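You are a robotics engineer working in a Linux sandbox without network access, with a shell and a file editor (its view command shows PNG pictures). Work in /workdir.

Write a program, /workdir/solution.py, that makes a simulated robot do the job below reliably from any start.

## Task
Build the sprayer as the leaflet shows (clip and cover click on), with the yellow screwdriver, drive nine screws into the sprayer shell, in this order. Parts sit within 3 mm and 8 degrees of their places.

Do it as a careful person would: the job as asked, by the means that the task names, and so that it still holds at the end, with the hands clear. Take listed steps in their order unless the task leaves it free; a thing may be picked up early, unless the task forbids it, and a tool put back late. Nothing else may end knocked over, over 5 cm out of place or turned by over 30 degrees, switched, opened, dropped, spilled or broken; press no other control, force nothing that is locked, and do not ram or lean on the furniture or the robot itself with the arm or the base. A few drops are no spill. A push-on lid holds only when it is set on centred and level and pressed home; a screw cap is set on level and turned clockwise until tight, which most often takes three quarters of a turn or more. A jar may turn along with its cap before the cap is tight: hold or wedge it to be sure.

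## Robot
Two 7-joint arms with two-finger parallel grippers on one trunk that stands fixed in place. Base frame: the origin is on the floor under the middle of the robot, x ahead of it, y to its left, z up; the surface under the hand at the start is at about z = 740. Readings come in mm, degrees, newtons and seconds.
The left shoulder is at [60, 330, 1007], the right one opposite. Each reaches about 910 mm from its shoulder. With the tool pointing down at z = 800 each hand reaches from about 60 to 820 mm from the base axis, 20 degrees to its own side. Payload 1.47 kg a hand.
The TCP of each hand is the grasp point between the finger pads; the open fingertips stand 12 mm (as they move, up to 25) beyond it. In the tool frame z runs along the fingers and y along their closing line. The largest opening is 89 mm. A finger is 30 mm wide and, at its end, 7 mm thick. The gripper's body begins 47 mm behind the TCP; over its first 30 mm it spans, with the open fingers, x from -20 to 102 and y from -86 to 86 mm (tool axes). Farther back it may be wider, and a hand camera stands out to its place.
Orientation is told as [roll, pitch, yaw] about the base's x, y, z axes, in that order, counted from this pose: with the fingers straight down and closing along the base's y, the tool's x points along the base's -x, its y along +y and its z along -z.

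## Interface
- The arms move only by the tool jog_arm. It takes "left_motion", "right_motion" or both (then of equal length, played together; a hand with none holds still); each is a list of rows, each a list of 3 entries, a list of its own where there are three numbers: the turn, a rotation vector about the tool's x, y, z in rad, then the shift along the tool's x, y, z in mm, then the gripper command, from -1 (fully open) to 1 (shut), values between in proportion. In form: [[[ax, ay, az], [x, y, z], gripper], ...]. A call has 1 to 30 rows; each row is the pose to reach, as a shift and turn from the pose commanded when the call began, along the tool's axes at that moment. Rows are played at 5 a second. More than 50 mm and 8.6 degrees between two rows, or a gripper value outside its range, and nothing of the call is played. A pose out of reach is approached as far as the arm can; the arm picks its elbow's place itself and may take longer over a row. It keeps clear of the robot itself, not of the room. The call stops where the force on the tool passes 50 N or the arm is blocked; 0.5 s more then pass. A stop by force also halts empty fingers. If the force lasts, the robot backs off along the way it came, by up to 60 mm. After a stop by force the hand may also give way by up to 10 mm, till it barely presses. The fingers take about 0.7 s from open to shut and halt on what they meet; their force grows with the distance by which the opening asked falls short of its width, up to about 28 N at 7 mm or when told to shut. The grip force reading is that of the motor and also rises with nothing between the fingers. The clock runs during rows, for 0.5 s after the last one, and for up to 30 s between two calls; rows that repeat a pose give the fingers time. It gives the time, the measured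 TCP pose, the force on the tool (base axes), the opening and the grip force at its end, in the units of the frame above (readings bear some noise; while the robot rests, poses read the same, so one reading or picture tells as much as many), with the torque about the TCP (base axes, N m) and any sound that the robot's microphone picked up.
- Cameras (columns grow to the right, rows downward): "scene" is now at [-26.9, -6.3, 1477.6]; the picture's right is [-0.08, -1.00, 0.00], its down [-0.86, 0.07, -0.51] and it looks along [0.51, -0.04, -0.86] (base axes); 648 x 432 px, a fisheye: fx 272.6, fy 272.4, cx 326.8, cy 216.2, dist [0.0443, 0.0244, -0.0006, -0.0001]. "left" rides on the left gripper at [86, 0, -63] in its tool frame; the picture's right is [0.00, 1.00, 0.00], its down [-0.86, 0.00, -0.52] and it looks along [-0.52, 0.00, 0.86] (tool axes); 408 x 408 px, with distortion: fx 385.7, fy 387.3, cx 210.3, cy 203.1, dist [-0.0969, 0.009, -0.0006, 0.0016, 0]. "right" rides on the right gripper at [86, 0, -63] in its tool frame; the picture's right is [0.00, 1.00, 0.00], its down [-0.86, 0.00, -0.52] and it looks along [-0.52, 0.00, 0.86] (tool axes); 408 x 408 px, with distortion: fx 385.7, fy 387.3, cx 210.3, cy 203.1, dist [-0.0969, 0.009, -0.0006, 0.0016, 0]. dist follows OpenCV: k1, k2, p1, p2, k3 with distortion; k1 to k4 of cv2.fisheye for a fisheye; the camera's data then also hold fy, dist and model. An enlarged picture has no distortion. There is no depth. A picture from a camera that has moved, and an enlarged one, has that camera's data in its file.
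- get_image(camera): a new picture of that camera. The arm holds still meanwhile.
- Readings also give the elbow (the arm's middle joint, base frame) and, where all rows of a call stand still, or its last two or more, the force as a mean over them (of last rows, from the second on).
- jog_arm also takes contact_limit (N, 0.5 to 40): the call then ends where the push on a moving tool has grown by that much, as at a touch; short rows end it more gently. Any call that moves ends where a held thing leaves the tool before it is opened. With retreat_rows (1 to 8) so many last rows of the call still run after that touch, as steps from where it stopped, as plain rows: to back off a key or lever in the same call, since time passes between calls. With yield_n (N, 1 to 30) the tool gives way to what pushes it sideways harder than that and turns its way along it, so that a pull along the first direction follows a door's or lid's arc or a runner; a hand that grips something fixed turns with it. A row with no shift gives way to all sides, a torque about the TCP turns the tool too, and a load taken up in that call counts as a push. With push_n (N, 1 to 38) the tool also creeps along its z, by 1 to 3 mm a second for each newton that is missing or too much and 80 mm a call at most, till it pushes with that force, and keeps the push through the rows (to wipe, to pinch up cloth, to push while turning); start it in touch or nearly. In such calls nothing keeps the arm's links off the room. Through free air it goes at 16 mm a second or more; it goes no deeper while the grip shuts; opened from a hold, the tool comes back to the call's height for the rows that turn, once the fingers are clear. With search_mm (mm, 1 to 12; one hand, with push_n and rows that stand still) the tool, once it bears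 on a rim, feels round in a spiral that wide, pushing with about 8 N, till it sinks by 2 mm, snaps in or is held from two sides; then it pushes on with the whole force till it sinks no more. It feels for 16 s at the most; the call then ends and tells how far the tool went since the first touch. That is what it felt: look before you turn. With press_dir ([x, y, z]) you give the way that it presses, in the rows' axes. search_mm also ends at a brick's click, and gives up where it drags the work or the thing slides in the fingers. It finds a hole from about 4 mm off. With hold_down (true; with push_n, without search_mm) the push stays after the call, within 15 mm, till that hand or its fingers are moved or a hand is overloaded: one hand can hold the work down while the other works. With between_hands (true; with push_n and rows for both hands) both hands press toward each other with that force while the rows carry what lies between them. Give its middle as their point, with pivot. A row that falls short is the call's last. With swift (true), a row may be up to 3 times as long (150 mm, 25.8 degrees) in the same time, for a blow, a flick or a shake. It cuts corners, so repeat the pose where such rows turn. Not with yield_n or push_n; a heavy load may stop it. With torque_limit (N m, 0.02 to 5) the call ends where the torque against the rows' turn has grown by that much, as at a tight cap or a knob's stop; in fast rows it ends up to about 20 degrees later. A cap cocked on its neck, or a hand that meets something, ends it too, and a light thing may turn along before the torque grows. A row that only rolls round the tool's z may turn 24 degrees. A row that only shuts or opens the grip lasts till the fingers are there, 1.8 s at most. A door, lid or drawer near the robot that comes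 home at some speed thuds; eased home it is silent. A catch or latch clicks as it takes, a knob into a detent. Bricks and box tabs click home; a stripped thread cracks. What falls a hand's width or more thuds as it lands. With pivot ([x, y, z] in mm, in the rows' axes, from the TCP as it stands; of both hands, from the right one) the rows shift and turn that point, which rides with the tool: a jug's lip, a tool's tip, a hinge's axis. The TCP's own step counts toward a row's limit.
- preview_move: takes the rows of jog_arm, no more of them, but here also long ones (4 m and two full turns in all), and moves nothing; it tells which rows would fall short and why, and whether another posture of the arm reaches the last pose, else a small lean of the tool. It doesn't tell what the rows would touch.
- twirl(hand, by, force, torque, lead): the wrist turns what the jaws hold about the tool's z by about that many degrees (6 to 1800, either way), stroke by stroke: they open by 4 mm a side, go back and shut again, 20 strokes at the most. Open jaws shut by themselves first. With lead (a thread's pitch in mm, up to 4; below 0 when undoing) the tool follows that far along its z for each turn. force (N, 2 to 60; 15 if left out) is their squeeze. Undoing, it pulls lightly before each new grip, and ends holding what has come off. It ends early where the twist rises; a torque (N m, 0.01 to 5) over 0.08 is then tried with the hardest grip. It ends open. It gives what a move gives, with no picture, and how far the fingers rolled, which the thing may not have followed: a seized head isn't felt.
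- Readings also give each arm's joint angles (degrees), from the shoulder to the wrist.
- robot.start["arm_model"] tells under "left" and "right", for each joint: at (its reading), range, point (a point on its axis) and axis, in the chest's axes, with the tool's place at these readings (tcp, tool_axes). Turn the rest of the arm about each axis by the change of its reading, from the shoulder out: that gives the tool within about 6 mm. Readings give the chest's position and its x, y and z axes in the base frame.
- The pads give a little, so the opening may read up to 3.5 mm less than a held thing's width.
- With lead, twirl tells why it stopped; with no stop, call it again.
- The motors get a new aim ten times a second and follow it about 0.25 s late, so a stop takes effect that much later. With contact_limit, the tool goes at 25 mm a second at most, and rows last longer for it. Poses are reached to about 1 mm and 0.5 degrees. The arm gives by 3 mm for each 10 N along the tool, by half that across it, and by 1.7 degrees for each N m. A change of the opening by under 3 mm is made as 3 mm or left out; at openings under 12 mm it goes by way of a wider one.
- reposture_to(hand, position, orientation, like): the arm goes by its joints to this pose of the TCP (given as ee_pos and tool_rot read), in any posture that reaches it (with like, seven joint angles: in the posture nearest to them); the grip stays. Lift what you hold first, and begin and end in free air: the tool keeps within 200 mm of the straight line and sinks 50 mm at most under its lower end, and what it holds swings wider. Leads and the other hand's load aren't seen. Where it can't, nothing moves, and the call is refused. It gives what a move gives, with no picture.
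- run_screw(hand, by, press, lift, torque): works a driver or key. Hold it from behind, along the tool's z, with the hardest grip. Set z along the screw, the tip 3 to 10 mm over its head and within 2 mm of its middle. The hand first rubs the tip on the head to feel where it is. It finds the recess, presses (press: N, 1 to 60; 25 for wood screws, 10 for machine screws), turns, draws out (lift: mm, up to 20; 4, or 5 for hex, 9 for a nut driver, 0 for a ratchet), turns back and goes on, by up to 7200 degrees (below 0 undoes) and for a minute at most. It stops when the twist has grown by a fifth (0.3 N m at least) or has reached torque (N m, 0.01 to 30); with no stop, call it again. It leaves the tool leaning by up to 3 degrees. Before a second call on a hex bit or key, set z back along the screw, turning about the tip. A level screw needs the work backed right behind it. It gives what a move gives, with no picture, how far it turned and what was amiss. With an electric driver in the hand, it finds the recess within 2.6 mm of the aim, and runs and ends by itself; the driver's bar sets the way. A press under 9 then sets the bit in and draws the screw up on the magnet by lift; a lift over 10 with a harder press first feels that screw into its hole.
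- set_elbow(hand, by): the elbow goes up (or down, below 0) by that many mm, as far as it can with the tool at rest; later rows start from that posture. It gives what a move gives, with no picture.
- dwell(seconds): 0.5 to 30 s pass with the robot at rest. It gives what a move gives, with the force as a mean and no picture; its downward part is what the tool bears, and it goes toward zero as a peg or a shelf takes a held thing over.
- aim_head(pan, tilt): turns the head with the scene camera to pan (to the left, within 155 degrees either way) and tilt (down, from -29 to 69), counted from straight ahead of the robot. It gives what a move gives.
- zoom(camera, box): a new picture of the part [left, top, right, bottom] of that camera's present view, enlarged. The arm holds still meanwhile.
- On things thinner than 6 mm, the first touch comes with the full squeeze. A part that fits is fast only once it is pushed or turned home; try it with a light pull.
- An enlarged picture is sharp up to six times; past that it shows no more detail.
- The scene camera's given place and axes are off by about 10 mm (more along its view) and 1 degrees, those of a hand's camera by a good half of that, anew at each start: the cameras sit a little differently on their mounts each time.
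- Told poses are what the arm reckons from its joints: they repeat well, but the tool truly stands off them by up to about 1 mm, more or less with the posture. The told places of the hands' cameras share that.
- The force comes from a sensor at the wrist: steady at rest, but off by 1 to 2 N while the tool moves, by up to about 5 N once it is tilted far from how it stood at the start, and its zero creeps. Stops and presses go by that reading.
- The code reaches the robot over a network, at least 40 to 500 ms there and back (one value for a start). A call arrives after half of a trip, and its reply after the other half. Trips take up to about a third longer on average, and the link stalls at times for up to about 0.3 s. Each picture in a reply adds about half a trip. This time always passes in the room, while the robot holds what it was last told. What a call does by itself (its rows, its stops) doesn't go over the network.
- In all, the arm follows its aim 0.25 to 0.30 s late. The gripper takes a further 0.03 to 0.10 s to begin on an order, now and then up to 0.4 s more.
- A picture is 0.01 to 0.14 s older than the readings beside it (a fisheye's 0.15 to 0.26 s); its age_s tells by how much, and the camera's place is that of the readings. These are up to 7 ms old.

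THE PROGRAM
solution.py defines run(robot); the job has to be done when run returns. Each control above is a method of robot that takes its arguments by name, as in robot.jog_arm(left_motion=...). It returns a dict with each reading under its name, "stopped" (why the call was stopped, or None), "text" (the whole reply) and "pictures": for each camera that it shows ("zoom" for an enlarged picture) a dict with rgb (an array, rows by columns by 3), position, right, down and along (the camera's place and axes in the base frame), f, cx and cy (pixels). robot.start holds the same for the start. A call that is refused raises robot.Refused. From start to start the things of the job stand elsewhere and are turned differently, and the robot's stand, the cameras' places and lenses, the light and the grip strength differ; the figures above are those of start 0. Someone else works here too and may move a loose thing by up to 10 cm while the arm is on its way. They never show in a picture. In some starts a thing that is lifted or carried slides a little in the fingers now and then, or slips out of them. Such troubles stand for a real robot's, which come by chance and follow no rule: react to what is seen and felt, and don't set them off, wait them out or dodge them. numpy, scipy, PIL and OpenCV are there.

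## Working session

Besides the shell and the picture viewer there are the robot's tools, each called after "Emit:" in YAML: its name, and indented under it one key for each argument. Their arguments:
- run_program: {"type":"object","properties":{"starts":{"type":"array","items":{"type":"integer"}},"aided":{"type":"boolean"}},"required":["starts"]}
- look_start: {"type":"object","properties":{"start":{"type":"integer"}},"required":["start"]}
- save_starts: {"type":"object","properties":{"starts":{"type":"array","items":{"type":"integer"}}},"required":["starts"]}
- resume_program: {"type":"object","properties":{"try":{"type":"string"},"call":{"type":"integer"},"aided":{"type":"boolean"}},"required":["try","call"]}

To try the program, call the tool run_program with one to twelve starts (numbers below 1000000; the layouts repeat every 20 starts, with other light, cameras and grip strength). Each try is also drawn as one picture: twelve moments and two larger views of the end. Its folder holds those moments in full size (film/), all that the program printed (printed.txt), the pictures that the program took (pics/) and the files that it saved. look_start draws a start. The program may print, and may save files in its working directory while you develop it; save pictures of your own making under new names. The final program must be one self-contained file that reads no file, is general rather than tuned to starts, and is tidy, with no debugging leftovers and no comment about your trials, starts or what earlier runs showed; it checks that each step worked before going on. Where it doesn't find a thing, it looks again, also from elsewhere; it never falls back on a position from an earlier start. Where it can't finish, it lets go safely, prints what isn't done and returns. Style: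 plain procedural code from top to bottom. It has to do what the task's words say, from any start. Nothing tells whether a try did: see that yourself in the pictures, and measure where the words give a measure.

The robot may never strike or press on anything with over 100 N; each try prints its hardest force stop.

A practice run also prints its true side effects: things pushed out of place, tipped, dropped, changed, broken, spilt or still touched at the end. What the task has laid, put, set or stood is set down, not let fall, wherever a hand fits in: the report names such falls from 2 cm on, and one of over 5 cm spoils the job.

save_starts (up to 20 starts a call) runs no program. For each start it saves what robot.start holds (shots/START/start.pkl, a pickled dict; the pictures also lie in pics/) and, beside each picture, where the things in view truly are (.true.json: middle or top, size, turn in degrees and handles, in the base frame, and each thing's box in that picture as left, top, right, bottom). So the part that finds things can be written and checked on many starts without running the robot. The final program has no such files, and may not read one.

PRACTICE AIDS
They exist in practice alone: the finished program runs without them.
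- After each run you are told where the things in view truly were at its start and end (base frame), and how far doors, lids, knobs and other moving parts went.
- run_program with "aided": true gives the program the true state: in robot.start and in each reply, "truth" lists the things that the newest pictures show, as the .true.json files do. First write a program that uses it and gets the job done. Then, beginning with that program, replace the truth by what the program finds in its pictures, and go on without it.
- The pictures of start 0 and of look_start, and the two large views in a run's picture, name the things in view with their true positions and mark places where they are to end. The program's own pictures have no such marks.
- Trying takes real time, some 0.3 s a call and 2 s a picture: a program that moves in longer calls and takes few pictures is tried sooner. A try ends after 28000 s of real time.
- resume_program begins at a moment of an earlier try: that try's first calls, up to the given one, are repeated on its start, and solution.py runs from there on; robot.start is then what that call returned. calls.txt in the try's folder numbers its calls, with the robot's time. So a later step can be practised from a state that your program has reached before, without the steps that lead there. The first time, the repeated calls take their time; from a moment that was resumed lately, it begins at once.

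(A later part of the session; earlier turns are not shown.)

```bash
cd /workdir; cat src/10_base.py
```

```text
"""Builds the sprayer after its leaflet and drives the nine screws.

Poses are 4 x 4 matrices in the base frame, lengths are in mm and angles in degrees.
"""
import cv2
import numpy as np
from scipy.ndimage import maximum_filter1d
from scipy.optimize import least_squares
from scipy.spatial import ConvexHull, cKDTree
from scipy.spatial.transform import Rotation

HANDS = ("left", "right")
SIDE = {"left": 1, "right": -1}
X, Y, Z = np.eye(3)

state = {}


class Trouble(Exception):
    """A step did not work."""


class Missing(Trouble):
    """A whole search for a thing came to nothing."""


# ---------------------------------------------------------------- poses

def shift(*xyz):
    pose = np.eye(4)
    pose[:3, 3] = np.ravel(xyz)
    return pose


def turn(axis, degrees=None):
    """A turn about an axis, or by a rotation vector in radians where no angle is given."""
    vector = np.asarray(axis, float)
    if degrees is not None:
        vector = vector / np.linalg.norm(vector) * np.radians(degrees)
    pose = np.eye(4)
    pose[:3, :3] = cv2.Rodrigues(vector)[0]
    return pose


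def inverse(pose):
    out = np.eye(4)
    out[:3, :3] = pose[:3, :3].T
    out[:3, 3] = -pose[:3, :3].T @ pose[:3, 3]
    return out


def apply(pose, points):
    return np.asarray(points, float) @ pose[:3, :3].T + pose[:3, 3]


def rotation_vector(pose):
    return Rotation.from_matrix(pose[:3, :3]).as_rotvec()


def nudge(step):
    """The pose of a small step: a rotation vector, then a shift."""
    return shift(step[3:6]) @ turn(step[:3])


def gap(a, b):
    """Distance and angle between two poses."""
    step = inverse(a) @ b
    return np.linalg.norm(step[:3, 3]), np.degrees(np.linalg.norm(rotation_vector(step)))


def blend(a, b, share):
    """The pose that lies a share of the way from a to b."""
    first = rotation_vector(a)
    return shift((1 - share) * a[:3, 3] + share * b[:3, 3]) @ turn(first) @ turn(share * rotation_vector(turn(-first) @ b))


def heading(vector):
    return np.degrees(np.arctan2(vector[1], vector[0]))


def swing(a, b):
    """The shortest turn that takes direction a to direction b."""
    axis = np.cross(a, b)
    sine = np.linalg.norm(axis)
    return turn(axis / max(sine, 1e-9) * np.arctan2(sine, np.dot(a, b)))


def raised(pose, by):
    return shift(0, 0, by) @ pose


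def pointing_down(yaw, tilt=0.0):
    """A tool orientation; a positive tilt turns the hand's camera towards the vertical."""
    return turn(Z, yaw) @ turn(Y, 180 + tilt)


# ---------------------------------------------------------------- arm kinematics

def forward(hand, joints):
    """Tool places, tool axes, Jacobians and elbow places for rows of joint angles."""
    model = state["arm_model"][hand]
    axes = np.tile(np.eye(3), (len(joints), 1, 1))
    offset = np.zeros((len(joints), 3))
    lines, points = [], []
    for j in range(7):
        axis = np.array(model["axis"][j]) / np.linalg.norm(model["axis"][j])
        point = np.array(model["point"][j])
        lines.append(axes @ axis)
        points.append(axes @ point + offset)
        cross = np.cross(np.eye(3), axis)
        angle = np.radians(joints[:, j] - model["at"][j])[:, None, None]
        axes = axes @ (np.eye(3) + np.sin(angle) * cross + (1 - np.cos(angle)) * (cross @ cross))
        offset = points[-1] - axes @ point
    tcp = axes @ np.array(model["tcp"]) + offset
    lines, points = np.stack(lines, 2), np.stack(points, 2)
    jacobian = np.concatenate([np.cross(lines, tcp[:, :, None] - points, axis=1), 200 * lines], 1)
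    return tcp + state["chest"], axes @ np.array(model["tool_axes"]).T, jacobian, points[:, :, 3] + state["chest"]


def converge(hand, poses, joints, rounds):
    """Moves rows of joint angles towards the poses. The last joint is left to turn without end."""
    low, high = np.array(state["arm_model"][hand]["range"]).T + [[6], [-6]]
    low[3], low[6], high[6] = 38, -np.inf, np.inf
    for _ in range(rounds):
        tcp, axes, jacobian, _ = forward(hand, joints)
        twist = Rotation.from_matrix(poses[:, :3, :3] @ axes.transpose(0, 2, 1)).as_rotvec()
        error = np.hstack([poses[:, :3, 3] - tcp, 200 * twist])
        damped = jacobian @ jacobian.transpose(0, 2, 1) + 50 * np.eye(6)
        step = np.degrees(jacobian.transpose(0, 2, 1) @ np.linalg.solve(damped, error[:, :, None]))[:, :, 0]
        step /= np.maximum(1, np.abs(step).max(1, keepdims=True) / 25)
        joints = np.clip(joints + step, low, high)
    return joints, np.linalg.norm(error, axis=1)


def postures(hand, poses):
    """Elbow-up joint angles for each pose, and how easy it is (below 0: out of reach)."""
    poses = np.array(poses).reshape(-1, 4, 4)
    wrist = poses[:, :3, 3] - 250 * poses[:, :3, 2] - state["arm_model"][hand]["point"][0]
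    joints = np.tile([0.0, 25, 0, 95, 0, 60, 0], (len(poses), 1))
    joints[:, 0] = state["arm_model"][hand]["axis"][0][2] * heading(wrist.T)
    _, axes, jacobian, _ = forward(hand, joints)
    across = np.cross(axes[:, :, 1], poses[:, :3, 1])
    joints[:, 6] = np.degrees(np.arctan2((across * jacobian[:, 3:, 6]).sum(1) / 200,
                                         (axes[:, :, 1] * poses[:, :3, 1]).sum(1)))
    joints, error = converge(hand, poses, joints, 14)
    joints[:, 6] = (joints[:, 6] + 180) % 360 - 180
    ease = np.min([(joints[:, 3] - 40) / 25, (165 - joints[:, 3]) / 20, (168 - np.abs(joints[:, 6])) / 20,
                   (joints[:, 5] - 15) / 20, (165 - joints[:, 5]) / 20, (110 - np.abs(joints[:, 4])) / 40,
                   np.ones(len(poses))], axis=0)
    return joints, np.where(error < 1, ease, -9)


# ---------------------------------------------------------------- moving the hands

def call(control, **arguments):
    reply = getattr(state["robot"], control)(**arguments)
    COUNT[0] += 1
    if "t" in reply:
        state["reply"] = reply
        state["heard"] += str(reply.get("heard", ""))
        if reply["stopped"] and "as much as was asked" not in reply["stopped"] or "heard" in reply: say("      >", str(reply["stopped"])[:150], "HEARD", reply.get("heard"))
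        extra = {k for k in reply if not k.startswith("stopped") and "mean force" not in k and "joints allow" not in k and k != "heard"} - KEYS
        if extra and KEYS: say("   NEW KEYS", [(k, reply[k]) for k in extra])
        KEYS.update(extra)
    return reply


def reading(hand, name):
    return np.array(state["reply"][f"{hand}_{name}"], float)


def tool(hand):
    """The measured pose of a hand."""
    roll, pitch, yaw = reading(hand, "tool_rot")
    return shift(reading(hand, "ee_pos") + state[hand]["offset"]) @ turn(Z, yaw) @ turn(Y, pitch) @ turn(X, roll) @ turn(Y, 180)


def rows_of(hand, poses):
    steps = [inverse(state[hand]["aim"]) @ pose for pose in poses]
    return {f"{hand}_motion": [[rotation_vector(step).tolist(), step[:3, 3].tolist(), state[hand]["grip"]] for step in steps]}


def play(hand, poses, **options):
    """Plays the poses as rows and keeps track of the commanded pose. Returns why it stopped, or None."""
    arm = state[hand]
    for first in range(0, len(poses), 20):
        way = [arm["aim"], *poses[first:first + 20]]
        stop = call("jog_arm", **rows_of(hand, way[1:]), **options)["stopped"]
        distance, angle = gap(way[-1], tool(hand))
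        if "push_n" in options:
            arm["aim"] = tool(hand)
        elif stop:
            arm["aim"] = blend(nearest_on_way(way, tool(hand)), tool(hand), 0)
        elif options or max(gap(way[0], way[-1])) < 0.01:
            arm["aim"] = blend(way[-1], tool(hand), 0)
        elif distance > 6 or angle > 3:
            say("short", distance, angle, first, len(poses))
            arm["aim"], stop = tool(hand), "fell short"
        else:
            arm["aim"] = blend(way[-1], tool(hand), np.interp(distance, [1, 2.5], [0.25, 0.9]))
        if stop:
            return stop
    return None


def nearest_on_way(way, pose):
    fine = [p for a, b in zip(way, way[1:]) for p in between(a, b, 0.25, 0.25)]
    return min(fine, key=lambda p: np.linalg.norm(p[:3, 3] - pose[:3, 3]) + np.abs(p - pose)[:3, :3].sum() * 20)


def between(a, b, step=45.0, angle=8.0, extra_twist=0.0):
    """Poses on the straight way from a to b, ending with b."""
    lean = swing(a[:3, 2], b[:3, 2])
    twist = heading((inverse(lean @ a) @ b)[:3, 0]) + extra_twist
    lean, way = rotation_vector(lean), b[:3, 3] - a[:3, 3]
    degrees = np.hypot(np.degrees(np.linalg.norm(lean)), twist)
    count = int(np.ceil(max(np.linalg.norm(way) / step, degrees / angle, 1)))
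    poses = []
    for part in np.arange(1, count + 1) / count:
        pose = turn(lean * part) @ a @ turn(Z, twist * part)
        pose[:3, 3] = a[:3, 3] + way * part
        poses.append(pose)
    return poses


def through(poses, step=45.0):
    return [pose for a, b in zip(poses, poses[1:]) for pose in between(a, b, step)]


def move(hand, goal, step=45.0, **options):
    return play(hand, between(state[hand]["aim"], goal, step), **options)


def home_in(hand, goal):
    """A short move that is repeated while the arm stands well off its goal."""
    for _ in range(3):
        if move(hand, goal):
            raise Trouble(f"the {hand} hand was stopped on its way")
        say("    home", goal[:3, 3] - tool(hand)[:3, 3], gap(goal, tool(hand))[1])
        if gap(goal, tool(hand))[0] < 1.3:
            return


def set_opening(hand, width):
    """Opens or shuts the fingers and returns the opening that they reach."""
    grip = float(np.clip(1 - width / 44.4, -1, 1))
    if grip != state[hand]["grip"]:
        state[hand]["grip"] = grip
        play(hand, [state[hand]["aim"]])
    return float(reading(hand, "gripper_width"))


def follow(hand, poses):
    """The joint angles that the arm would end with after the poses, or None where it would get stuck."""
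    joints = reading(hand, "joint angles")[None]
    for pose in poses:
        joints, error = converge(hand, pose[None], joints, 3)
        if error[0] > 8 or abs(joints[0, 6]) > 178:
            return None
    return joints[0]


def ground_tracks(hand, goal, extra_twist):
    """Finely spaced poses from the hand to the goal: straight, or drawn back towards the robot round something tall. The best first."""
    start, step, tracks = state[hand]["aim"], 8 if state[hand]["load"] else 11, []
    for back in (0, 80, 160, 240):
        first, last = (shift(min(0, max(start[0, 3], goal[0, 3]) - back - pose[0, 3]), 0, 0) @ pose for pose in (start, goal))
        line = [start] + between(start, first, step) + between(first, last, step, 1.95, extra_twist) + between(last, goal, step)
        climbing = np.maximum(0, -90 - room_for(hand, line, 30)).sum()
        tracks.append((-back - climbing / 10, line))
        if not climbing:
            break
    if len(tracks) > 1: say("   tracks", np.array([c for c, _ in tracks]))
    return [line for _, line in ranked(tracks)]


def way_to(hand, goal):
    """Rows that take the hand to the goal, no higher than what stands between requires; None where the arm could not follow."""
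    start, wanted = state[hand]["aim"], postures(hand, goal)[0][0]
    for extra_twist in (0, 360, -360):
        for line in ground_tracks(hand, goal, extra_twist):
            lifts = maximum_filter1d(np.maximum(0, 10 - room_for(hand, line)), 15)
            knots = [raised(line[k], lifts[k]) for k in [*range(0, len(line) - 2, 4), -1]]
            way = through([start] * int(lifts[0] > 0) + knots + [goal] * int(lifts[-1] > 0))
            end = follow(hand, way)
            if end is not None and abs(end[6] - wanted[6]) < 120:
                return way
    return None


def clear_way_to(hand, goal):
    """Such rows, if the robot's own preview finds that they keep clear of the other arm too."""
    way = way_to(hand, goal)
    if way is not None and "fall short" not in call("preview_move", **rows_of(hand, way[::-(len(way) // 30 + 1)][::-1]))["text"]:
        return way
    return None


def reposture(hand, pose):
    """Takes the arm by its joints to a pose in free air, with the elbow up. Returns whether it went."""
    say("reposture", hand, reading(hand, "joint angles"), postures(hand, pose)[0][0], pose[:3, 3])
    angles = Rotation.from_matrix((pose @ turn(Y, 180))[:3, :3]).as_euler("xyz", degrees=True)
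    try:
        call("reposture_to", hand=hand, position=(pose[:3, 3] - state[hand]["offset"]).tolist(), orientation=angles.tolist(),
             like=postures(hand, pose)[0][0].tolist())
    except state["robot"].Refused:
        say("  refused")
        return False
    say("   ->", reading(hand, "joint angles"), gap(pose, tool(hand)))
    state[hand]["aim"] = pose if max(gap(pose, tool(hand))) < 3 else tool(hand)
    return True


def rise(hand, room):
    """Goes straight up until the hand has so much room below it."""
    for by in range(0, 200, 20):
        if room_for(hand, [raised(state[hand]["aim"], by)])[0] > room:
            break
    if by:
        move(hand, raised(state[hand]["aim"], by))


def twisted(hand):
    """Whether the upper arm has wound far away from the elbow-up posture."""
    return abs(reading(hand, "joint angles")[2]) > 45


def travel(hand, goal):
    """Takes the hand to the goal, directly or else by way of a fresh posture."""
    if max(gap(state[hand]["aim"], goal)) < 1.5:
        return
    first = int(twisted(hand) and not state[hand]["load"])
    for detour in ("none", "on the spot", (450, 260, 940), (500, 330, 960), (330, 380, 1020))[first:]:
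        if detour == "on the spot":
            rise(hand, 70)
            reposture(hand, state[hand]["aim"])
        elif detour != "none":
            say("via", detour, bool(state[hand]["load"]))
            back, turned = (shift(np.multiply(detour, [1, SIDE[hand], 1]) - pose[:3, 3]) @ pose for pose in (state[hand]["aim"], goal))
            rise(hand, 70)
            play(hand, way_to(hand, back) or between(state[hand]["aim"], back))
            reposture(hand, turned)
        way = way_to(hand, goal)
        stop = "fell short" if way is None else play(hand, way)
        if stop is None:
            return
        if stop != "fell short":
            raise Trouble(f"the {hand} hand was stopped on its way: {stop}")
    raise Trouble(f"the {hand} arm cannot get there")


def parking(hand):
    return shift(300, 500 * SIDE[hand], 1050) @ pointing_down(90 * SIDE[hand])


def park(hand):
    travel(hand, parking(hand))


def other(hand):
    return HANDS[hand == "left"]


# ---------------------------------------------------------------- cameras

def told_pose(picture):
    left, _, right = np.linalg.svd(np.array([picture["right"], picture["down"], picture["along"]]).T)
    pose = shift(picture["position"])
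    pose[:3, :3] = left @ right
    return pose


def camera_pose(camera):
    if camera == "scene":
        return state["scene"]["told"] @ state["scene"]["error"]
    return tool(camera) @ state[camera]["mount"] @ state[camera]["error"]


def pixel_in_frame(camera, point):
    """Where a point lies in a camera's plain picture, and the pixels per mm there."""
    lens = state[camera]["lens"]
    local = apply(inverse(camera_pose(camera)), point)
    radius = np.hypot(*local[:2]) / max(local[2], 1e-6)
    if lens["model"] == "fisheye":
        angle = np.arctan(radius)
        bent = angle * (1 + lens["dist"][0] * angle ** 2 + lens["dist"][1] * angle ** 4)
    else:
        bent = radius * (1 + lens["dist"][0] * min(radius, 1) ** 2)
    pixel = [lens["cx"], lens["cy"]] + lens["f"] * bent * local[:2] / max(np.hypot(*local[:2]), 1e-6)
    return pixel, lens["f"] / np.linalg.norm(local)


def look(camera, point, field):
    """An enlarged picture about a point, some field mm wide."""
    pixel, scale = pixel_in_frame(camera, point)
    size = np.array(state[camera]["lens"]["rgb"].shape[1::-1])
    half = min(scale * field, size[1]) / 2
    middle = np.clip(pixel, half, size - half)
    picture = call("zoom", camera=camera, box=[*(middle - half).tolist(), *(middle + half).tolist()])["pictures"]["zoom"]
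    told = shift(state[camera]["offset"]) @ told_pose(picture)
    rgb = np.clip(np.asarray(picture["rgb"]) * state[camera]["gains"], 0, 255).astype(np.uint8)
    return {"camera": camera, "rgb": rgb, "told": told, "pose": told @ state[camera]["error"],
            "f": picture["f"], "middle": np.array([picture["cx"], picture["cy"]]),
            "hands": {h: (tool(h), float(reading(h, "gripper_width"))) for h in HANDS}}


def project(view, points):
    local = apply(inverse(view["pose"]), points)
    return view["middle"] + view["f"] * local[..., :2] / local[..., 2:]


def in_sight(view, points):
    pixels = project(view, points)
    return (apply(inverse(view["pose"]), points)[..., 2] > 50) & ((pixels > 0) & (pixels < view["rgb"].shape[1::-1])).all(-1)


def on_level(view, pixels, height):
    """The points at a given height that are seen at the pixels."""
    flat = (np.asarray(pixels, float) - view["middle"]) / view["f"]
    rays = np.concatenate([flat, np.ones_like(flat[..., :1])], -1) @ view["pose"][:3, :3].T
    eye = view["pose"][:3, 3]
    return eye + rays * (height - eye[2]) / rays[..., 2:]


def scale_at(view, point):
    return view["f"] / apply(inverse(view["pose"]), point)[2]


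def viewpoint(hand, point, distance, yaw, tilt):
    """The tool pose that puts the point in the middle of the hand's picture."""
    return shift(point) @ pointing_down(yaw, tilt) @ shift(
        -apply(state[hand]["mount"], [0, 0, distance]))


def begin(robot):
    start = robot.start
    state.clear()
    state.update(robot=robot, reply=start, arm_model=start["arm_model"], chest=np.array(start["chest position"]),
                 things={}, done=[], grasps={}, lost={}, blocked=[], heard="", cradled=set(CRADLES),
                 tall=np.full((450, 800), TABLE, np.float32))
    for camera in ("scene",) + HANDS:
        state[camera] = {"lens": start["pictures"][camera], "error": np.eye(4), "offset": np.zeros(3), "gains": np.ones(3)}
    for hand in HANDS:
        state[hand].update(mount=inverse(tool(hand)) @ told_pose(start["pictures"][hand]), aim=tool(hand), grip=-1.0, load=None)
        park(hand)
    call("aim_head", pan=0, tilt=55)
    state["scene"]["told"] = told_pose(call("get_image", camera="scene")["pictures"]["scene"])
```

```bash
cd /workdir; cat src/60_plan.py; cat src/15_models.py
```

```text
# ---------------------------------------------------------------- choosing a grasp

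def contact_map(pieces, axis, width):
    """Points of a thing's middle plane where both pads would touch it, and where something stands out between them."""
    size = np.abs(corners_of(pieces)).max() + 2
    line = np.arange(-size, size, 0.7)
    first, second = np.eye(3)[axis == 0]
    points = (line[:, None, None] * first + line[None, :, None] * second).reshape(-1, 3)
    half = np.array([1e4 * (1 - cast([(pieces, np.eye(4))], side * 1e4 * axis, points - side * 1e4 * axis)[0]) for side in (-1, 1)])
    return points[(np.abs(half - width / 2) < 0.01 * width + 0.02).all(0)], points[(half > width / 2 + 1.2).any(0)], 0.7 ** 2


def grasps_of(name):
    """For each closing axis the frames of the fingertips, in the thing's axes, that hold it, and the cost of each."""
    if name in state["grasps"]:
        return state["grasps"][name]
    families, (pieces, middle) = [], HANDLES.get(name, (SHAPES[name], np.zeros(3)))
    sideways, depths = (a.ravel() for a in np.meshgrid(np.arange(-12, 13, 3.0), np.arange(-14, 24, 1.0)))
    for axis, width in GRIPS[name]:
        by_edges = name in SLABS and width > 5
        touch, bulge, area = contact_map(SLABS[name] if by_edges else pieces, axis, width)
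        frames, costs, ways = [], [], []
        for angle in range(0, 360, 5):
            along = apply(turn(axis, angle), np.roll(axis, 1))
            frame = np.eye(4)
            frame[:3, :3] = np.array([np.cross(axis, along), axis, along]).T
            (x, z), (bulge_x, bulge_z) = ((p @ frame[:3, 0] - sideways[:, None], p @ along - depths[:, None]) for p in (touch, bulge))
            padded = (np.abs(x) < 14.5) & (z < -1.5) & (z > -38) & (np.abs(x) + z < 11.5)
            held = padded.sum(1) * area
            worth = held / (held + 0.4 * min(len(touch) * area, 150))
            lever = np.abs((padded * x).sum(1) / np.maximum(padded.sum(1), 1) + sideways)
            good = (worth > 0.2) & ~((np.abs(bulge_x) < 15.5) & (bulge_z < 0.7)).any(1)
            for half in (0, 180):
                some = np.tile(frame @ turn(Z, half), (good.sum(), 1, 1))
                some[:, :3, 3] = middle + sideways[good, None] * frame[:3, 0] + depths[good, None] * along
                frames.append(some)
                costs.append((4 * (1 - worth) + lever / 15 + np.abs(sideways) / 25 + 2 * by_edges)[good])
                ways.append(np.full(good.sum(), 2 * angle + half // 180))
        families.append({"width": width, "frames": np.vstack(frames), "costs": np.hstack(costs), "ways": np.hstack(ways)})
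    state["grasps"] = {name: families}
    return families


def opened(width, margin):
    return max(width + 2 * margin, 13)


def finger_costs(name, pose, family, seating):
    """The cost of each grasp of a thing at a pose for want of room, and by how much it must be let go too high."""
    tips = pose @ family["frames"]
    lean = np.degrees(np.arccos(np.clip(-tips[:, 2, 2], -1, 1)))
    usable = (lean < 66) & (np.abs(tips[:, 2, 1]) < 0.7)
    chart = heights(pose[:3, 3], 75, 0.5, [name])
    points = finger_points(family["width"], opened(family["width"], 2.5 if seating else 3.5))
    tight, roomy = np.full((2, len(tips)), -99.0)
    tight[usable] = clearance(widened(chart, 1), tips[usable], points) - 0.6
    allowance = 3 if seating and name in ROLL_AXES else 0
    usable &= tight >= -allowance
    roomy[usable] = clearance(widened(chart, 2), tips[usable], points) - 1.6
    drop = np.clip(-tight, 0, allowance)
    return np.where(usable, (lean / 60) ** 2 + lean / 150 + 2 * np.abs(tips[:, 2, 1]) + 0.3 * drop + 0.5 * ramp(roomy, 0, -2), np.inf), drop


def shortlist(family, costs):
    """The cheapest grasp for each way of pointing the hand."""
    order = np.argsort(costs)[:np.isfinite(costs).sum()]
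    return order[np.unique(family["ways"][order], return_index=True)[1]]


def reach_costs(hand, poses):
    """The cost of poses for an arm, which must also get a little way above them."""
    if not len(poses):
        return np.zeros(0)
    ease = postures(hand, np.vstack([poses, raised(poses, 70)]))[1].reshape(2, -1).min(0)
    return np.where(ease > 0, (1 - ease) ** 2, np.inf)


def holds_for(name, stations, memory):
    """The grasps that leave the fingers room at each (pose, seating) station of a thing, with their costs."""
    options = []
    for index, family in enumerate(grasps_of(name)):
        costs = family["costs"]
        for pose, seating in stations:
            key = (pose.tobytes(), seating, index)
            if key not in memory:
                memory[key] = finger_costs(name, pose, family, seating)
            costs, drop = costs + memory[key][0], memory[key][1]
        for k in shortlist(family, costs):
            hold = family["frames"][k] @ shift(0, 0, -tip_reach(family["width"]))
            options.append({"cost": costs[k], "hold": hold, "width": family["width"], "drop": drop[k], "goal": pose})
    return options


def room_costs(name, poses):
    """The cost of poses at which the gripper's body comes close to another thing, or at which it has met one before."""
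    room = headroom(poses, body_points(max(width for _, width in GRIPS[name]) + 10), [name])
    costs = np.where(room > (-9 if name == "driver" else -1.5), np.interp(room, [-9, 0, 3], [3, 1, 0]), np.inf)
    for pose in state["blocked"]:
        costs += 2 * (np.linalg.norm((poses - pose)[:, :3] * [40, 40, 40, 1], axis=(1, 2)) < 12)
    return costs


def cheapest(name, options, start, goal=None):
    """The best of the options that an arm can reach at both ends, with that arm; None where there is none."""
    best = None
    if options:
        holds = np.array([option["hold"] for option in options])
        goals = np.array([option["goal"] if goal is None else goal for option in options])
        basis = [option["cost"] for option in options] + room_costs(name, start @ holds) + room_costs(name, goals @ holds)
        for hand in HANDS:
            costs = basis.copy()
            for poses in (start @ holds, goals @ holds):
                near = np.isfinite(costs)
                costs[near] += reach_costs(hand, poses[near])
            k = costs.argmin()
            if costs[k] < (np.inf if best is None else best["cost"]):
                best = dict(options[k], cost=costs[k], hand=hand, goal=goals[k])
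    return best


def free_spots(name, count):
    """Places on the bare bench with much room about them that both arms reach well."""
    cells = map_cells()
    clear = (state["bare"] > 0) & (height_at(heights(np.array([600, 0]), 800, MAP_CELL, [name]), cells) == TABLE)
    room = cv2.distanceTransform(clear.astype(np.uint8), cv2.DIST_L2, 5) * MAP_CELL
    far = np.max([np.linalg.norm(cells - state["arm_model"][hand]["point"][0][:2], axis=-1) for hand in HANDS], axis=0)
    merit = np.where(room > span(name) / 2 + 12, np.minimum(room, 50) - 0.25 * np.maximum(far - 600, 0) - 0.01 * far, -np.inf)
    spots = []
    while len(spots) < count and np.isfinite(merit.max()):
        spots.append(cells[np.unravel_index(merit.argmax(), merit.shape)])
        merit[np.linalg.norm(cells - spots[-1], axis=-1) < 120] = -np.inf
    return spots


def seats_of(name):
    seat = state["things"]["nest"] if name == "shell" else state["things"]["shell"] @ shift(SEATS[name])
    return [seat, seat @ turn(Z, 180)] if name in REVERSIBLE and name not in state["cradled"] else [seat]


def is_at(name, seat, pose):
    distance, angle = gap(seat, pose)
    return distance < 2.5 and angle < min(7, 380 / span(name))


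def in_seat(name):
    return name in state["things"] and any(is_at(name, seat, state["things"][name]) for seat in seats_of(name))


def into_seat(name, start, memory):
    return [option for seat in seats_of(name) for option in holds_for(name, [(start, False), (seat, True)], memory)]


def stops_for(name):
    """Yields groups of poses, alike but for their yaw, in which a thing can be left to be grasped anew."""
    if name in SLABS and "board" in state["things"]:
        for lie in (UPRIGHT, ON_REAR, ON_FRONT) if name == "green" else (UPRIGHT, ON_LEFT, ON_RIGHT):
            spot = apply(state["things"]["board"], CRADLES[name])
            yield [resting(name, state["things"]["board"] @ turn(Z, yaw) @ lie, spot, TABLE + 8) for yaw in (0, 180)]
    for spot in free_spots(name, 4):
        for lie in LIES[name][name in SLABS:]:
            yield [resting(name, turn(Z, yaw) @ lie, spot, TABLE) for yaw in range(0, 360, 30)]


def relay(name, start, memory):
    """The best carry to a stop from which a thing gets into its seat, or at least lies better."""
    best = None
    for count, stops in enumerate(stops_for(name)):
        if count >= len(LIES[name]) and best is not None and best["cost"] < 14:
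            break
        there, onward = holds_for(name, [(start, False), (stops[0], True)], memory), into_seat(name, stops[0], memory)
        for stop in stops:
            first = cheapest(name, there, start, stop) if max(gap(start, stop)) > 25 else None
            if first is not None:
                second = cheapest(name, onward, stop)
                cost = first["cost"] + (second["cost"] if second else 20 - 3 * stop[2, 2] + 9 * (stop[2, :3] @ start[2, :3] > 0.9))
                if best is None or cost < best["cost"]:
                    best = dict(first, cost=cost)
    return best


def plan(name):
    """The next carry of a part: into its seat, or where that can't be done well, to a stop on the bench; or None."""
    start, memory = state["things"][name], {}
    direct = cheapest(name, into_seat(name, start, memory), start)
    if direct is None or direct["cost"] > 6 and name not in state["cradled"]:
        detour = relay(name, start, memory)
        if detour is not None and (direct is None or detour["cost"] < direct["cost"] + 2):
            return dict(detour, final=False)
    if direct is None: say("TROUBLE no plan for", name)
    return direct and dict(direct, final=True)


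def over_well(well, yaw, above):
    """The pose of the driver upright with its nose so far above the mouth of a well."""
    return shift(apply(state["things"]["cover"], WELLS[well]) + [0, 0, NOSE + above]) @ turn(Z, yaw) @ turn(Y, 90)


def driver_hold(along, lean, depth):
    """A hold on the driver's side near its waist, leaning towards the nose, with the hand's camera towards the rear end."""
    return shift(HANDLES["driver"][1] + along * X) @ turn(Y, 180 - lean) @ shift(0, 0, depth - tip_reach(34))


def upright_cost(hand, hold):
    """The cost for an arm of getting the driver upright into all wells, and the best yaw for that."""
    yaws = range(0, 360, 10)
    poses = np.array([over_well(well, yaw, above) @ hold for yaw in yaws for well, above in ((0, -8), (3, -8), (7, -8), (8, -8), (4, 30))])
    ease = postures(hand, poses)[1]
    costs = np.where((ease > 0.1) & (headroom(poses, body_points(34), ["driver"]) > 5), 3 * (1 - ease) ** 2, np.inf)
    costs = costs.reshape(len(yaws), -1).max(1)
    return costs.min(), yaws[costs.argmin()]


def driver_grasps(start, goal, reach):
    """The best side grasps on the driver within reach of its centre of weight. It is round, so the hand may roll about it."""
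    grid = np.array(np.meshgrid(np.arange(-reach, reach + 1, 6.0), range(-10, 26, 5), [6, 9, 13], np.arange(-21, 22, 3.5))).reshape(4, -1).T
    holds, rolls = np.array([driver_hold(*row[:3]) for row in grid]), np.array([turn(X, roll) for roll in grid[:, 3]])
    costs = np.abs(grid - [0, 20, 13, 0]) @ [0.12, 0.01, 0.08, 0.03]
    for pose in (start, goal):
        chart = widened(heights(pose[:3, 3], 130, 0.5, ["driver"]), 1.5)
        costs[clearance(chart, pose @ rolls @ holds @ shift(0, 0, tip_reach(34)), finger_points(34, 41)) < 1] = np.inf
        free = np.isfinite(costs)
        costs[free] += room_costs("driver", (pose @ rolls @ holds)[free]) if free.any() else 0
    return [{"cost": costs[k], "hold": holds[k], "lean": grid[k, 1], "start": start @ rolls[k], "goal": goal @ rolls[k],
             "width": 34, "sag": abs(grid[k, 0])} for k in np.argsort(costs)[:min(np.isfinite(costs).sum(), 400)]]


def driver_carry(start, goal, upright):
    """A grasp with which an arm gets the driver to a goal, and before that upright into every well if that is asked; or None."""
    options, best = driver_grasps(start, goal, 12 if upright else 42), None
    for hand in HANDS if options else ():
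        by_lean = {lean: upright_cost(hand, driver_hold(0, lean, 10))[0] if upright else 0 for lean in {each["lean"] for each in options}}
        costs = [each["cost"] + by_lean[each["lean"]] for each in options] + sum(
            reach_costs(hand, np.array([each[end] @ each["hold"] for each in options])) for end in ("start", "goal")) / 2
        for k in np.argsort(costs)[:min(np.isfinite(costs).sum(), 5)]:
            cost, yaw = upright_cost(hand, options[k]["hold"]) if upright else (0, None)
            cost += costs[k] - by_lean[options[k]["lean"]]
            if cost < (np.inf if best is None else best["cost"]):
                best = dict(options[k], cost=cost, hand=hand, yaw=yaw)
    return best


def plan_driver(home, upright):
    """The next carry of the driver: by way of the wells if asked, and home if it can be; or else to a stop on the bench."""
    start = state["things"]["driver"]
    carry = driver_carry(start, home, upright) or upright and driver_carry(start, start, True)
    if carry:
        return carry
    take_stock()
    for spot in free_spots("driver", 2):
        for yaw in heading(start[:3, 0]) + np.array([0, 45, -45, 90, -90, 135, -135, 180]):
            stop = resting("driver", turn(Z, yaw), spot, TABLE)
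            carry = driver_carry(stop, stop if upright else home, upright) and driver_carry(start, stop, False)
            if carry:
                return carry
    raise Trouble("there is no way to grasp the driver")


# ---------------------------------------------------------------- the sprayer
# Each part's axes are those of the shell once it is in: x towards the tip, y away from the grip, z up.

TABLE = 740.0
SHELL_MIDDLE = 31.65
NOSE = 91.0
LEAFLET = (420, 193, 265)
BOSSES = np.array([[-100, 81.5, 17.4], [-100, 38.5, 17.4], [-12, 79.5, 20.4], [98, 80.5, 17.6], [98, 39.5, 17.6],
                   [-83, 20, 16.2], [-9, 20, 16.2], [-83, -81, 16.2], [-13, -81, 16.2]])
BOSS_GROUPS = [[0, 1, 5], [2, 6], [3, 4], [7, 8]]

ACROSS = turn(Z, 90)
SHAPES = {
    "motor": [lathe("black", [(-15.5, 11.4), (-14.9, 12), (-8.9, 12)]), lathe("steel", [(-8.9, 12), (14.1, 12), (15, 11.1)]),
              lathe("brass", [(16, 2.8), (17, 2.8)]), lathe("brass", [(17, 1), (20.2, 1)])],
    "head": [block("black", (-14, 7), (-13, 13), (-13, 13), 1.5), block("light", (7, 14), (-13, 13), (-13, 13), 1.4),
             solid("light", [[x, y, z] for x, y in ((-3.4, 6.4), (-3.4, -6.4), (4, 0)) for z in (12, 13.1)]),
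             block("light", (-10.2, -3.4), (-2.2, 2.2), (12, 13.1))],
    "clip": [block("orange", (-6, 6), (-16, 16), (6, 8.5), 0.6)]
            + [solid("orange", [[x, side * y, z] for x in (-6, 6)
                                for y, z in ((12.6, 6), (15.8, 6), (15.8, -8.4), (13.6, -8.4), (12.6, -7))]) for side in (-1, 1)],
    "filter": [lathe("yellow", [(-15, 9.3), (-14.3, 9.9), (14.3, 9.9), (15, 9.3)]), lathe("light", [(-18, 2), (18, 2)])],
    "green": [block("green", (-17, 17), (-0.8, 0.8), (-15, 15)), block("light", (4, 10), (-5, -0.8), (-11, -4), 0.3),
              block("black", (-8, 2), (-2.5, -0.8), (-9, -1))]
             + [block("brass", (x - 1.5, x + 1.5), (-0.9, -0.7), (8, 13)) for x in np.linspace(-12.5, 12.5, 6)],
    "jet": [lathe("brass", [(-11, 6.2), (-10.2, 7), (10.2, 7), (11, 6.2)]), lathe("brass", [(11, 3.1), (30.3, 3.1), (33, 1.8)])],
    "lamp": [block("blue", (-0.8, 0.8), (-16, 16), (1.5, 13))]
            + [block("blue", (-0.8, 0.8), (4.4 * side, 16 * side), (-13, 1.5)) for side in (-1, 1)]
            + [block("light", (0.8, 1.8), (y * side - 2, y * side + 2), (z - 2, z + 2))
               for y, z in ((4, 8), (9.5, 2), (8.5, -6)) for side in (-1, 1)],
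    "black": [block("black", (-8, 8), (-2.25, 2.25), (-14, 13.7), 0.6), block("light", (-2.8, 2.8), (-2.5, 2.5), (-2.2, 14))],
    "red": [block("red", (-8, 8), (-2.25, 2.25), (-14, 13.7), 0.6), block("light", (-2.8, 2.8), (-2.5, 2.5), (-2.2, 14))],
    "cell": [lathe("purple", [(-32.3, 8), (-31.3, 9), (22.7, 9)], ACROSS), lathe("light", [(22.7, 9), (31.3, 9), (32.3, 8)], ACROSS)],
    "switch": [block("teal", (-10, 10), (-3.2, 3.2), (-10.5, 8.8), 0.4), block("light", (-3, 3), (-1.6, 1.6), (8.8, 10.6), 0.3)],
    "driver": [lathe("yellow", [(-91, 14), (-88, 17), (-77, 17)]), lathe("black", [(-77, 17), (-9, 17)]),
               lathe("yellow", [(-9, 17), (41, 17), (55, 8)]), lathe("light", [(55, 5.5), (60, 5.5), (65, 2)]),
               lathe("light", [(65, 1.9), (91, 1.9)])],
    "holder": [lathe("black", [(-35, 34), (-29, 34)], turn(Y, -90)), lathe("black", [(-29, 22), (35, 22)], turn(Y, -90))],
    "cover": [arch("light", (-111, -94), 60, 30, -13.5, 24), arch("light", (-94, 2), 60, 32.5, -13.5, 27),
              arch("light", (2, 111), 60, 30, -13.5, 24), block("light", (-92, -56), (-80, 32), (-13.5, 6.5)),
              block("light", (-17, -2), (-80, 32), (-13.5, 6.5)), block("light", (-56, -17), (12, 32), (-13.5, 6.5)),
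              solid("light", [[-47 + side * x, y, z] for side in (-1, 1) for z in (-13.5, 6.5)
                              for x, y in ((45, -72), (45, -80), (43.5, -86), (39, -90.5), (33, -92))])],
}
WELLS = np.column_stack([BOSSES[:, :2], [7.5, 7.5, 10.5, 7.5, 7.5, 6.5, 6.5, 6.5, 6.5]])

# The cover has next to no play towards the shell's nose piece, so it is set on a little to the rear.
COVER_LEAD_IN = (-0.6, 0, 0)
WELL_DEPTH = 8.0
WELL_ORDER = [6, 8, 7, 5, 1, 0, 2, 3, 4]
PRESS_POINTS = {"clip": [(0, 0, 8.5)] * 3, "cover": [(-20, 60, 13.5), (-40, 24, 6.5), (20, 60, 10.5)]}

# Where each part sits in the shell, in the order of the leaflet, and where it waits on the parts board.
SEATS = {"motor": (-76.5, 60, 7), "head": (-41.1, 60, 7), "clip": (-76.5, 60, 12.5), "filter": (38.9, 60, 7),
         "green": (-2.2, 60, 5.7), "jet": (72.9, 60, 7), "lamp": (90.4, 60, 9.5), "black": (-75.2, -65.8, 5.4),
         "red": (-75.2, 5.9, 5.4), "cell": (-75.2, -30, 8.8), "switch": (-37.2, 21.4, 8.8), "cover": (0, 0, 19.5)}
UNLATCHED = [name for name in SEATS if name not in ("motor", "clip", "cover")]
CRADLES = {"motor": (-68, 78, 14), "filter": (-68, 11, 12), "green": (68, 78, 17), "jet": (-8, 11, 9), "lamp": (72, 11, 15),
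           "red": (-22, -37, 16), "black": (-22, -87, 16), "cell": (-78, -63.5, 11)}

SHAPES["board"] = [block("light", (-110, 110), (-112.5, 112.5), (-6, 0))] + [
    piece for pose, rows in (
        (shift(-68, 78, 0), posts(12.8, 12.2, 14.5, 12)), (shift(0, 78, 0), posts(11.2, 13.2, 15.6, 11)),
        (shift(68, 78, 0), posts(14.2, 1, 3, 11)), (shift(-68, 11, 0), posts(12.3, 10.2, 12.7, 11)),
        (shift(-8, 11, 0), posts(8.3, 7.2, 9.7, 8.5)), (shift(72, 11, 0) @ ACROSS, posts(13.3, 1, 3, 11)),
        (shift(-22, -37, 0), posts(5, 2.6, 4.5, 11)), (shift(-22, -87, 0), posts(5, 2.6, 4.5, 11)),
        (shift(-78, -63.5, 0) @ ACROSS, posts(29.8, 9.2, 11.8, 10.5)), (shift(28, -60, 0), posts(7, 3.3, 5.3, 11)))
    for piece in ribs(rows, pose, 0)]
SHAPES["shell"] = ribs([
    (-111, 111, 34, 86, -4), (-111, 111, 84, 92.5, 6), (-111, 111, 27, 36, 6), (-111, -106, 29, 91, 6), (106, 111, 29, 91, 6),
    (111, 118, 36, 84, 16), (45, 75, 17, 34, 20), (-93, -2, -91, 30, -4), (-93, -89.5, -91, 30, 6), (-5.5, -2, -91, 30, 6),
    (-93, -2, -91, -87.5, 6), (-60.5, -56.5, -72, 14, 6), (-18, -14, -72, 14, 6), (-58, -16, 12, 16.5, 6), (-58, -16, -74, -70, 6),
    (-43.5, -37, 84, 87, 11), (46.5, 53, 84, 87, 11), (21.5, 28, 33, 36, 11), (-90, -87, -76.5, -70, 11),
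    (-49, -42, -88, -85, 11), (-8.5, -5, -32, -25, 11),
    (-94.3, -92, 54, 66, 4), (-61, -55, 54, 66, 4), (-27, -15, 54, 66, 5), (10.5, 24, 54, 66, 5), (54, 62, 54, 66, 4),
    (84, 86.2, 54, 66, 3), (-85, -68, 73, 77, 5), (-85, -68, 43, 47, 5), (87.5, 93.4, 71.9, 78.2, 9), (87.5, 93.4, 41.8, 48.1, 9),
    (-85.5, -65, 1.5, 10.2, 5), (-85.5, -65, -70.2, -61.5, 5), (-49.5, -25, 16, 27, 6)], np.eye(4), -20) + [
    piece for pose, rows in (
        (shift(-76.5, 60, 0), posts(12.8, 12.2, 14.8, 6) + posts(7, 12.9, 17, 9)), (shift(-41.1, 60, 0), posts(11.2, 13.2, 15.8, 3)),
        (shift(38.9, 60, 0), posts(12.3, 10.2, 12.8, 6)), (shift(72.9, 60, 0), posts(8.3, 7.2, 9.8, 7)),
        (shift(-75.2, -30, 0) @ ACROSS, posts(29.8, 9.2, 12, 9)))
    for piece in ribs(rows, pose, -20)] + [
    lathe("light", [(-20, 2.7), (z + 0.5, 2.7)], shift(x, y, 0) @ turn(Y, -90)) for x, y, z in BOSSES]
STOPS = ribs([(*row, 5.2) for row in (
    (-121, -111.3, 45.2, 74.8), (113.2, 122.8, 45.5, 75), (-69.7, -40.2, 93.1, 102.9), (60.4, 90.1, 92.3, 101.9),
    (82.4, 105, 18.6, 28.9), (-103, -93.5, -64.7, -40.2), (-1.6, 8.5, -64.7, -40.2), (-59.5, -30.1, -102, -92.3))],
    np.eye(4), -25.5, "black")
SHAPES["nest"] = ribs([(-127.4, 127.8, -107.4, 110, -25.5)], np.eye(4), -SHELL_MIDDLE) + STOPS + ribs(
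    [(-84.7, -75.2, 48.3, 71.7, -20.2), (85.3, 94.8, 48.4, 71.9, -20.2), (-84.6, -9.8, -87.7, -76.2, -14.5)], np.eye(4), -25.5, "black")

# The two halves of the housing are recognised by their screw holes.
MARKS = {"shell": BOSSES, "cover": WELLS}
HOLE_RADII = {"shell": 1.0, "cover": 3.2}

# Along which of its axes the fingers may close on a thing, and how wide it is there.
GRIPS = {"motor": [(X, 30.5), (Y, 24)], "head": [(Y, 26), (X, 28), (Z, 26)], "clip": [(X, 12), (Y, 31.6)],
         "filter": [(X, 30), (Y, 19.8)], "green": [(Y, 1.6), (X, 34), (Z, 30)], "jet": [(Y, 14)],
         "lamp": [(X, 1.6), (Y, 32), (Z, 26)], "black": [(Y, 4.5), (X, 16), (Z, 28)], "red": [(Y, 4.5), (X, 16), (Z, 28)],
         "cell": [(X, 18)], "switch": [(Y, 6.4), (X, 20)], "driver": [(Y, 34)], "cover": [(X, 15)], "shell": [(X, 15)]}

# A circuit board that has fallen flat is pinched by its edges, with the fingertips on the bench; there it counts as this thick.
SLABS = {"green": [block("green", (-17, 17), (-3, 3), (-15, 15))], "lamp": [block("blue", (-3, 3), (-16, 16), (-13, 13))]}

# The big things are taken by a piece near their centre of weight: the grip's front bar, and the driver's waist.
HANDLES = {"cover": ([block("light", (-7.5, 7.5), (-16, 16), (-10, 10))], (-9.5, -20, -3.5)),
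           "shell": ([block("light", (-7.5, 7.5), (-16, 16), (-9, 10))], (-9.5, -20, -4)), "driver": ([], (-20, 0, 0))}
FIXTURES = ("shell", "nest", "holder", "driver", "cover")
ROLL_AXES = {"motor": X, "filter": X, "jet": X, "cell": Y, "driver": X}
REVERSIBLE = ("clip", "switch", "filter", "black", "red")

# Turns after which a part shows the same outline, so that only its button or its arrow tells them apart.
LOOKALIKES = {"switch": [shift(0, 0, -0.85) @ turn(Y, angle) @ shift(0, 0, 0.85) for angle in (90, 180, 270)],
              "head": [turn(X, angle) for angle in (90, 180, 270)]}

# The ways in which a thing can lie: as in the shell, on an end, on a side, or upside down.
UPRIGHT, OVER = np.eye(4), turn(X, 180)
ON_REAR, ON_FRONT, ON_LEFT, ON_RIGHT = turn(Y, -90), turn(Y, 90), turn(X, -90), turn(X, 90)
LIES = {
    "motor": [UPRIGHT, ON_REAR, ON_FRONT], "filter": [UPRIGHT, ON_REAR], "jet": [UPRIGHT, ON_REAR], "cell": [UPRIGHT],
    "head": [UPRIGHT, ON_LEFT, ON_RIGHT, OVER, ON_REAR, ON_FRONT], "clip": [UPRIGHT, ON_REAR, OVER, ON_LEFT],
    "green": [UPRIGHT, ON_LEFT, turn(X, 102), turn(Y, -10) @ ON_RIGHT], "lamp": [UPRIGHT, ON_REAR, ON_FRONT],
    "black": [UPRIGHT, ON_LEFT, ON_REAR, OVER], "red": [UPRIGHT, ON_LEFT, ON_REAR, OVER],
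    "switch": [UPRIGHT, ON_LEFT, ON_REAR], "driver": [UPRIGHT], "cover": [UPRIGHT], "shell": [], "holder": [UPRIGHT],
}
```

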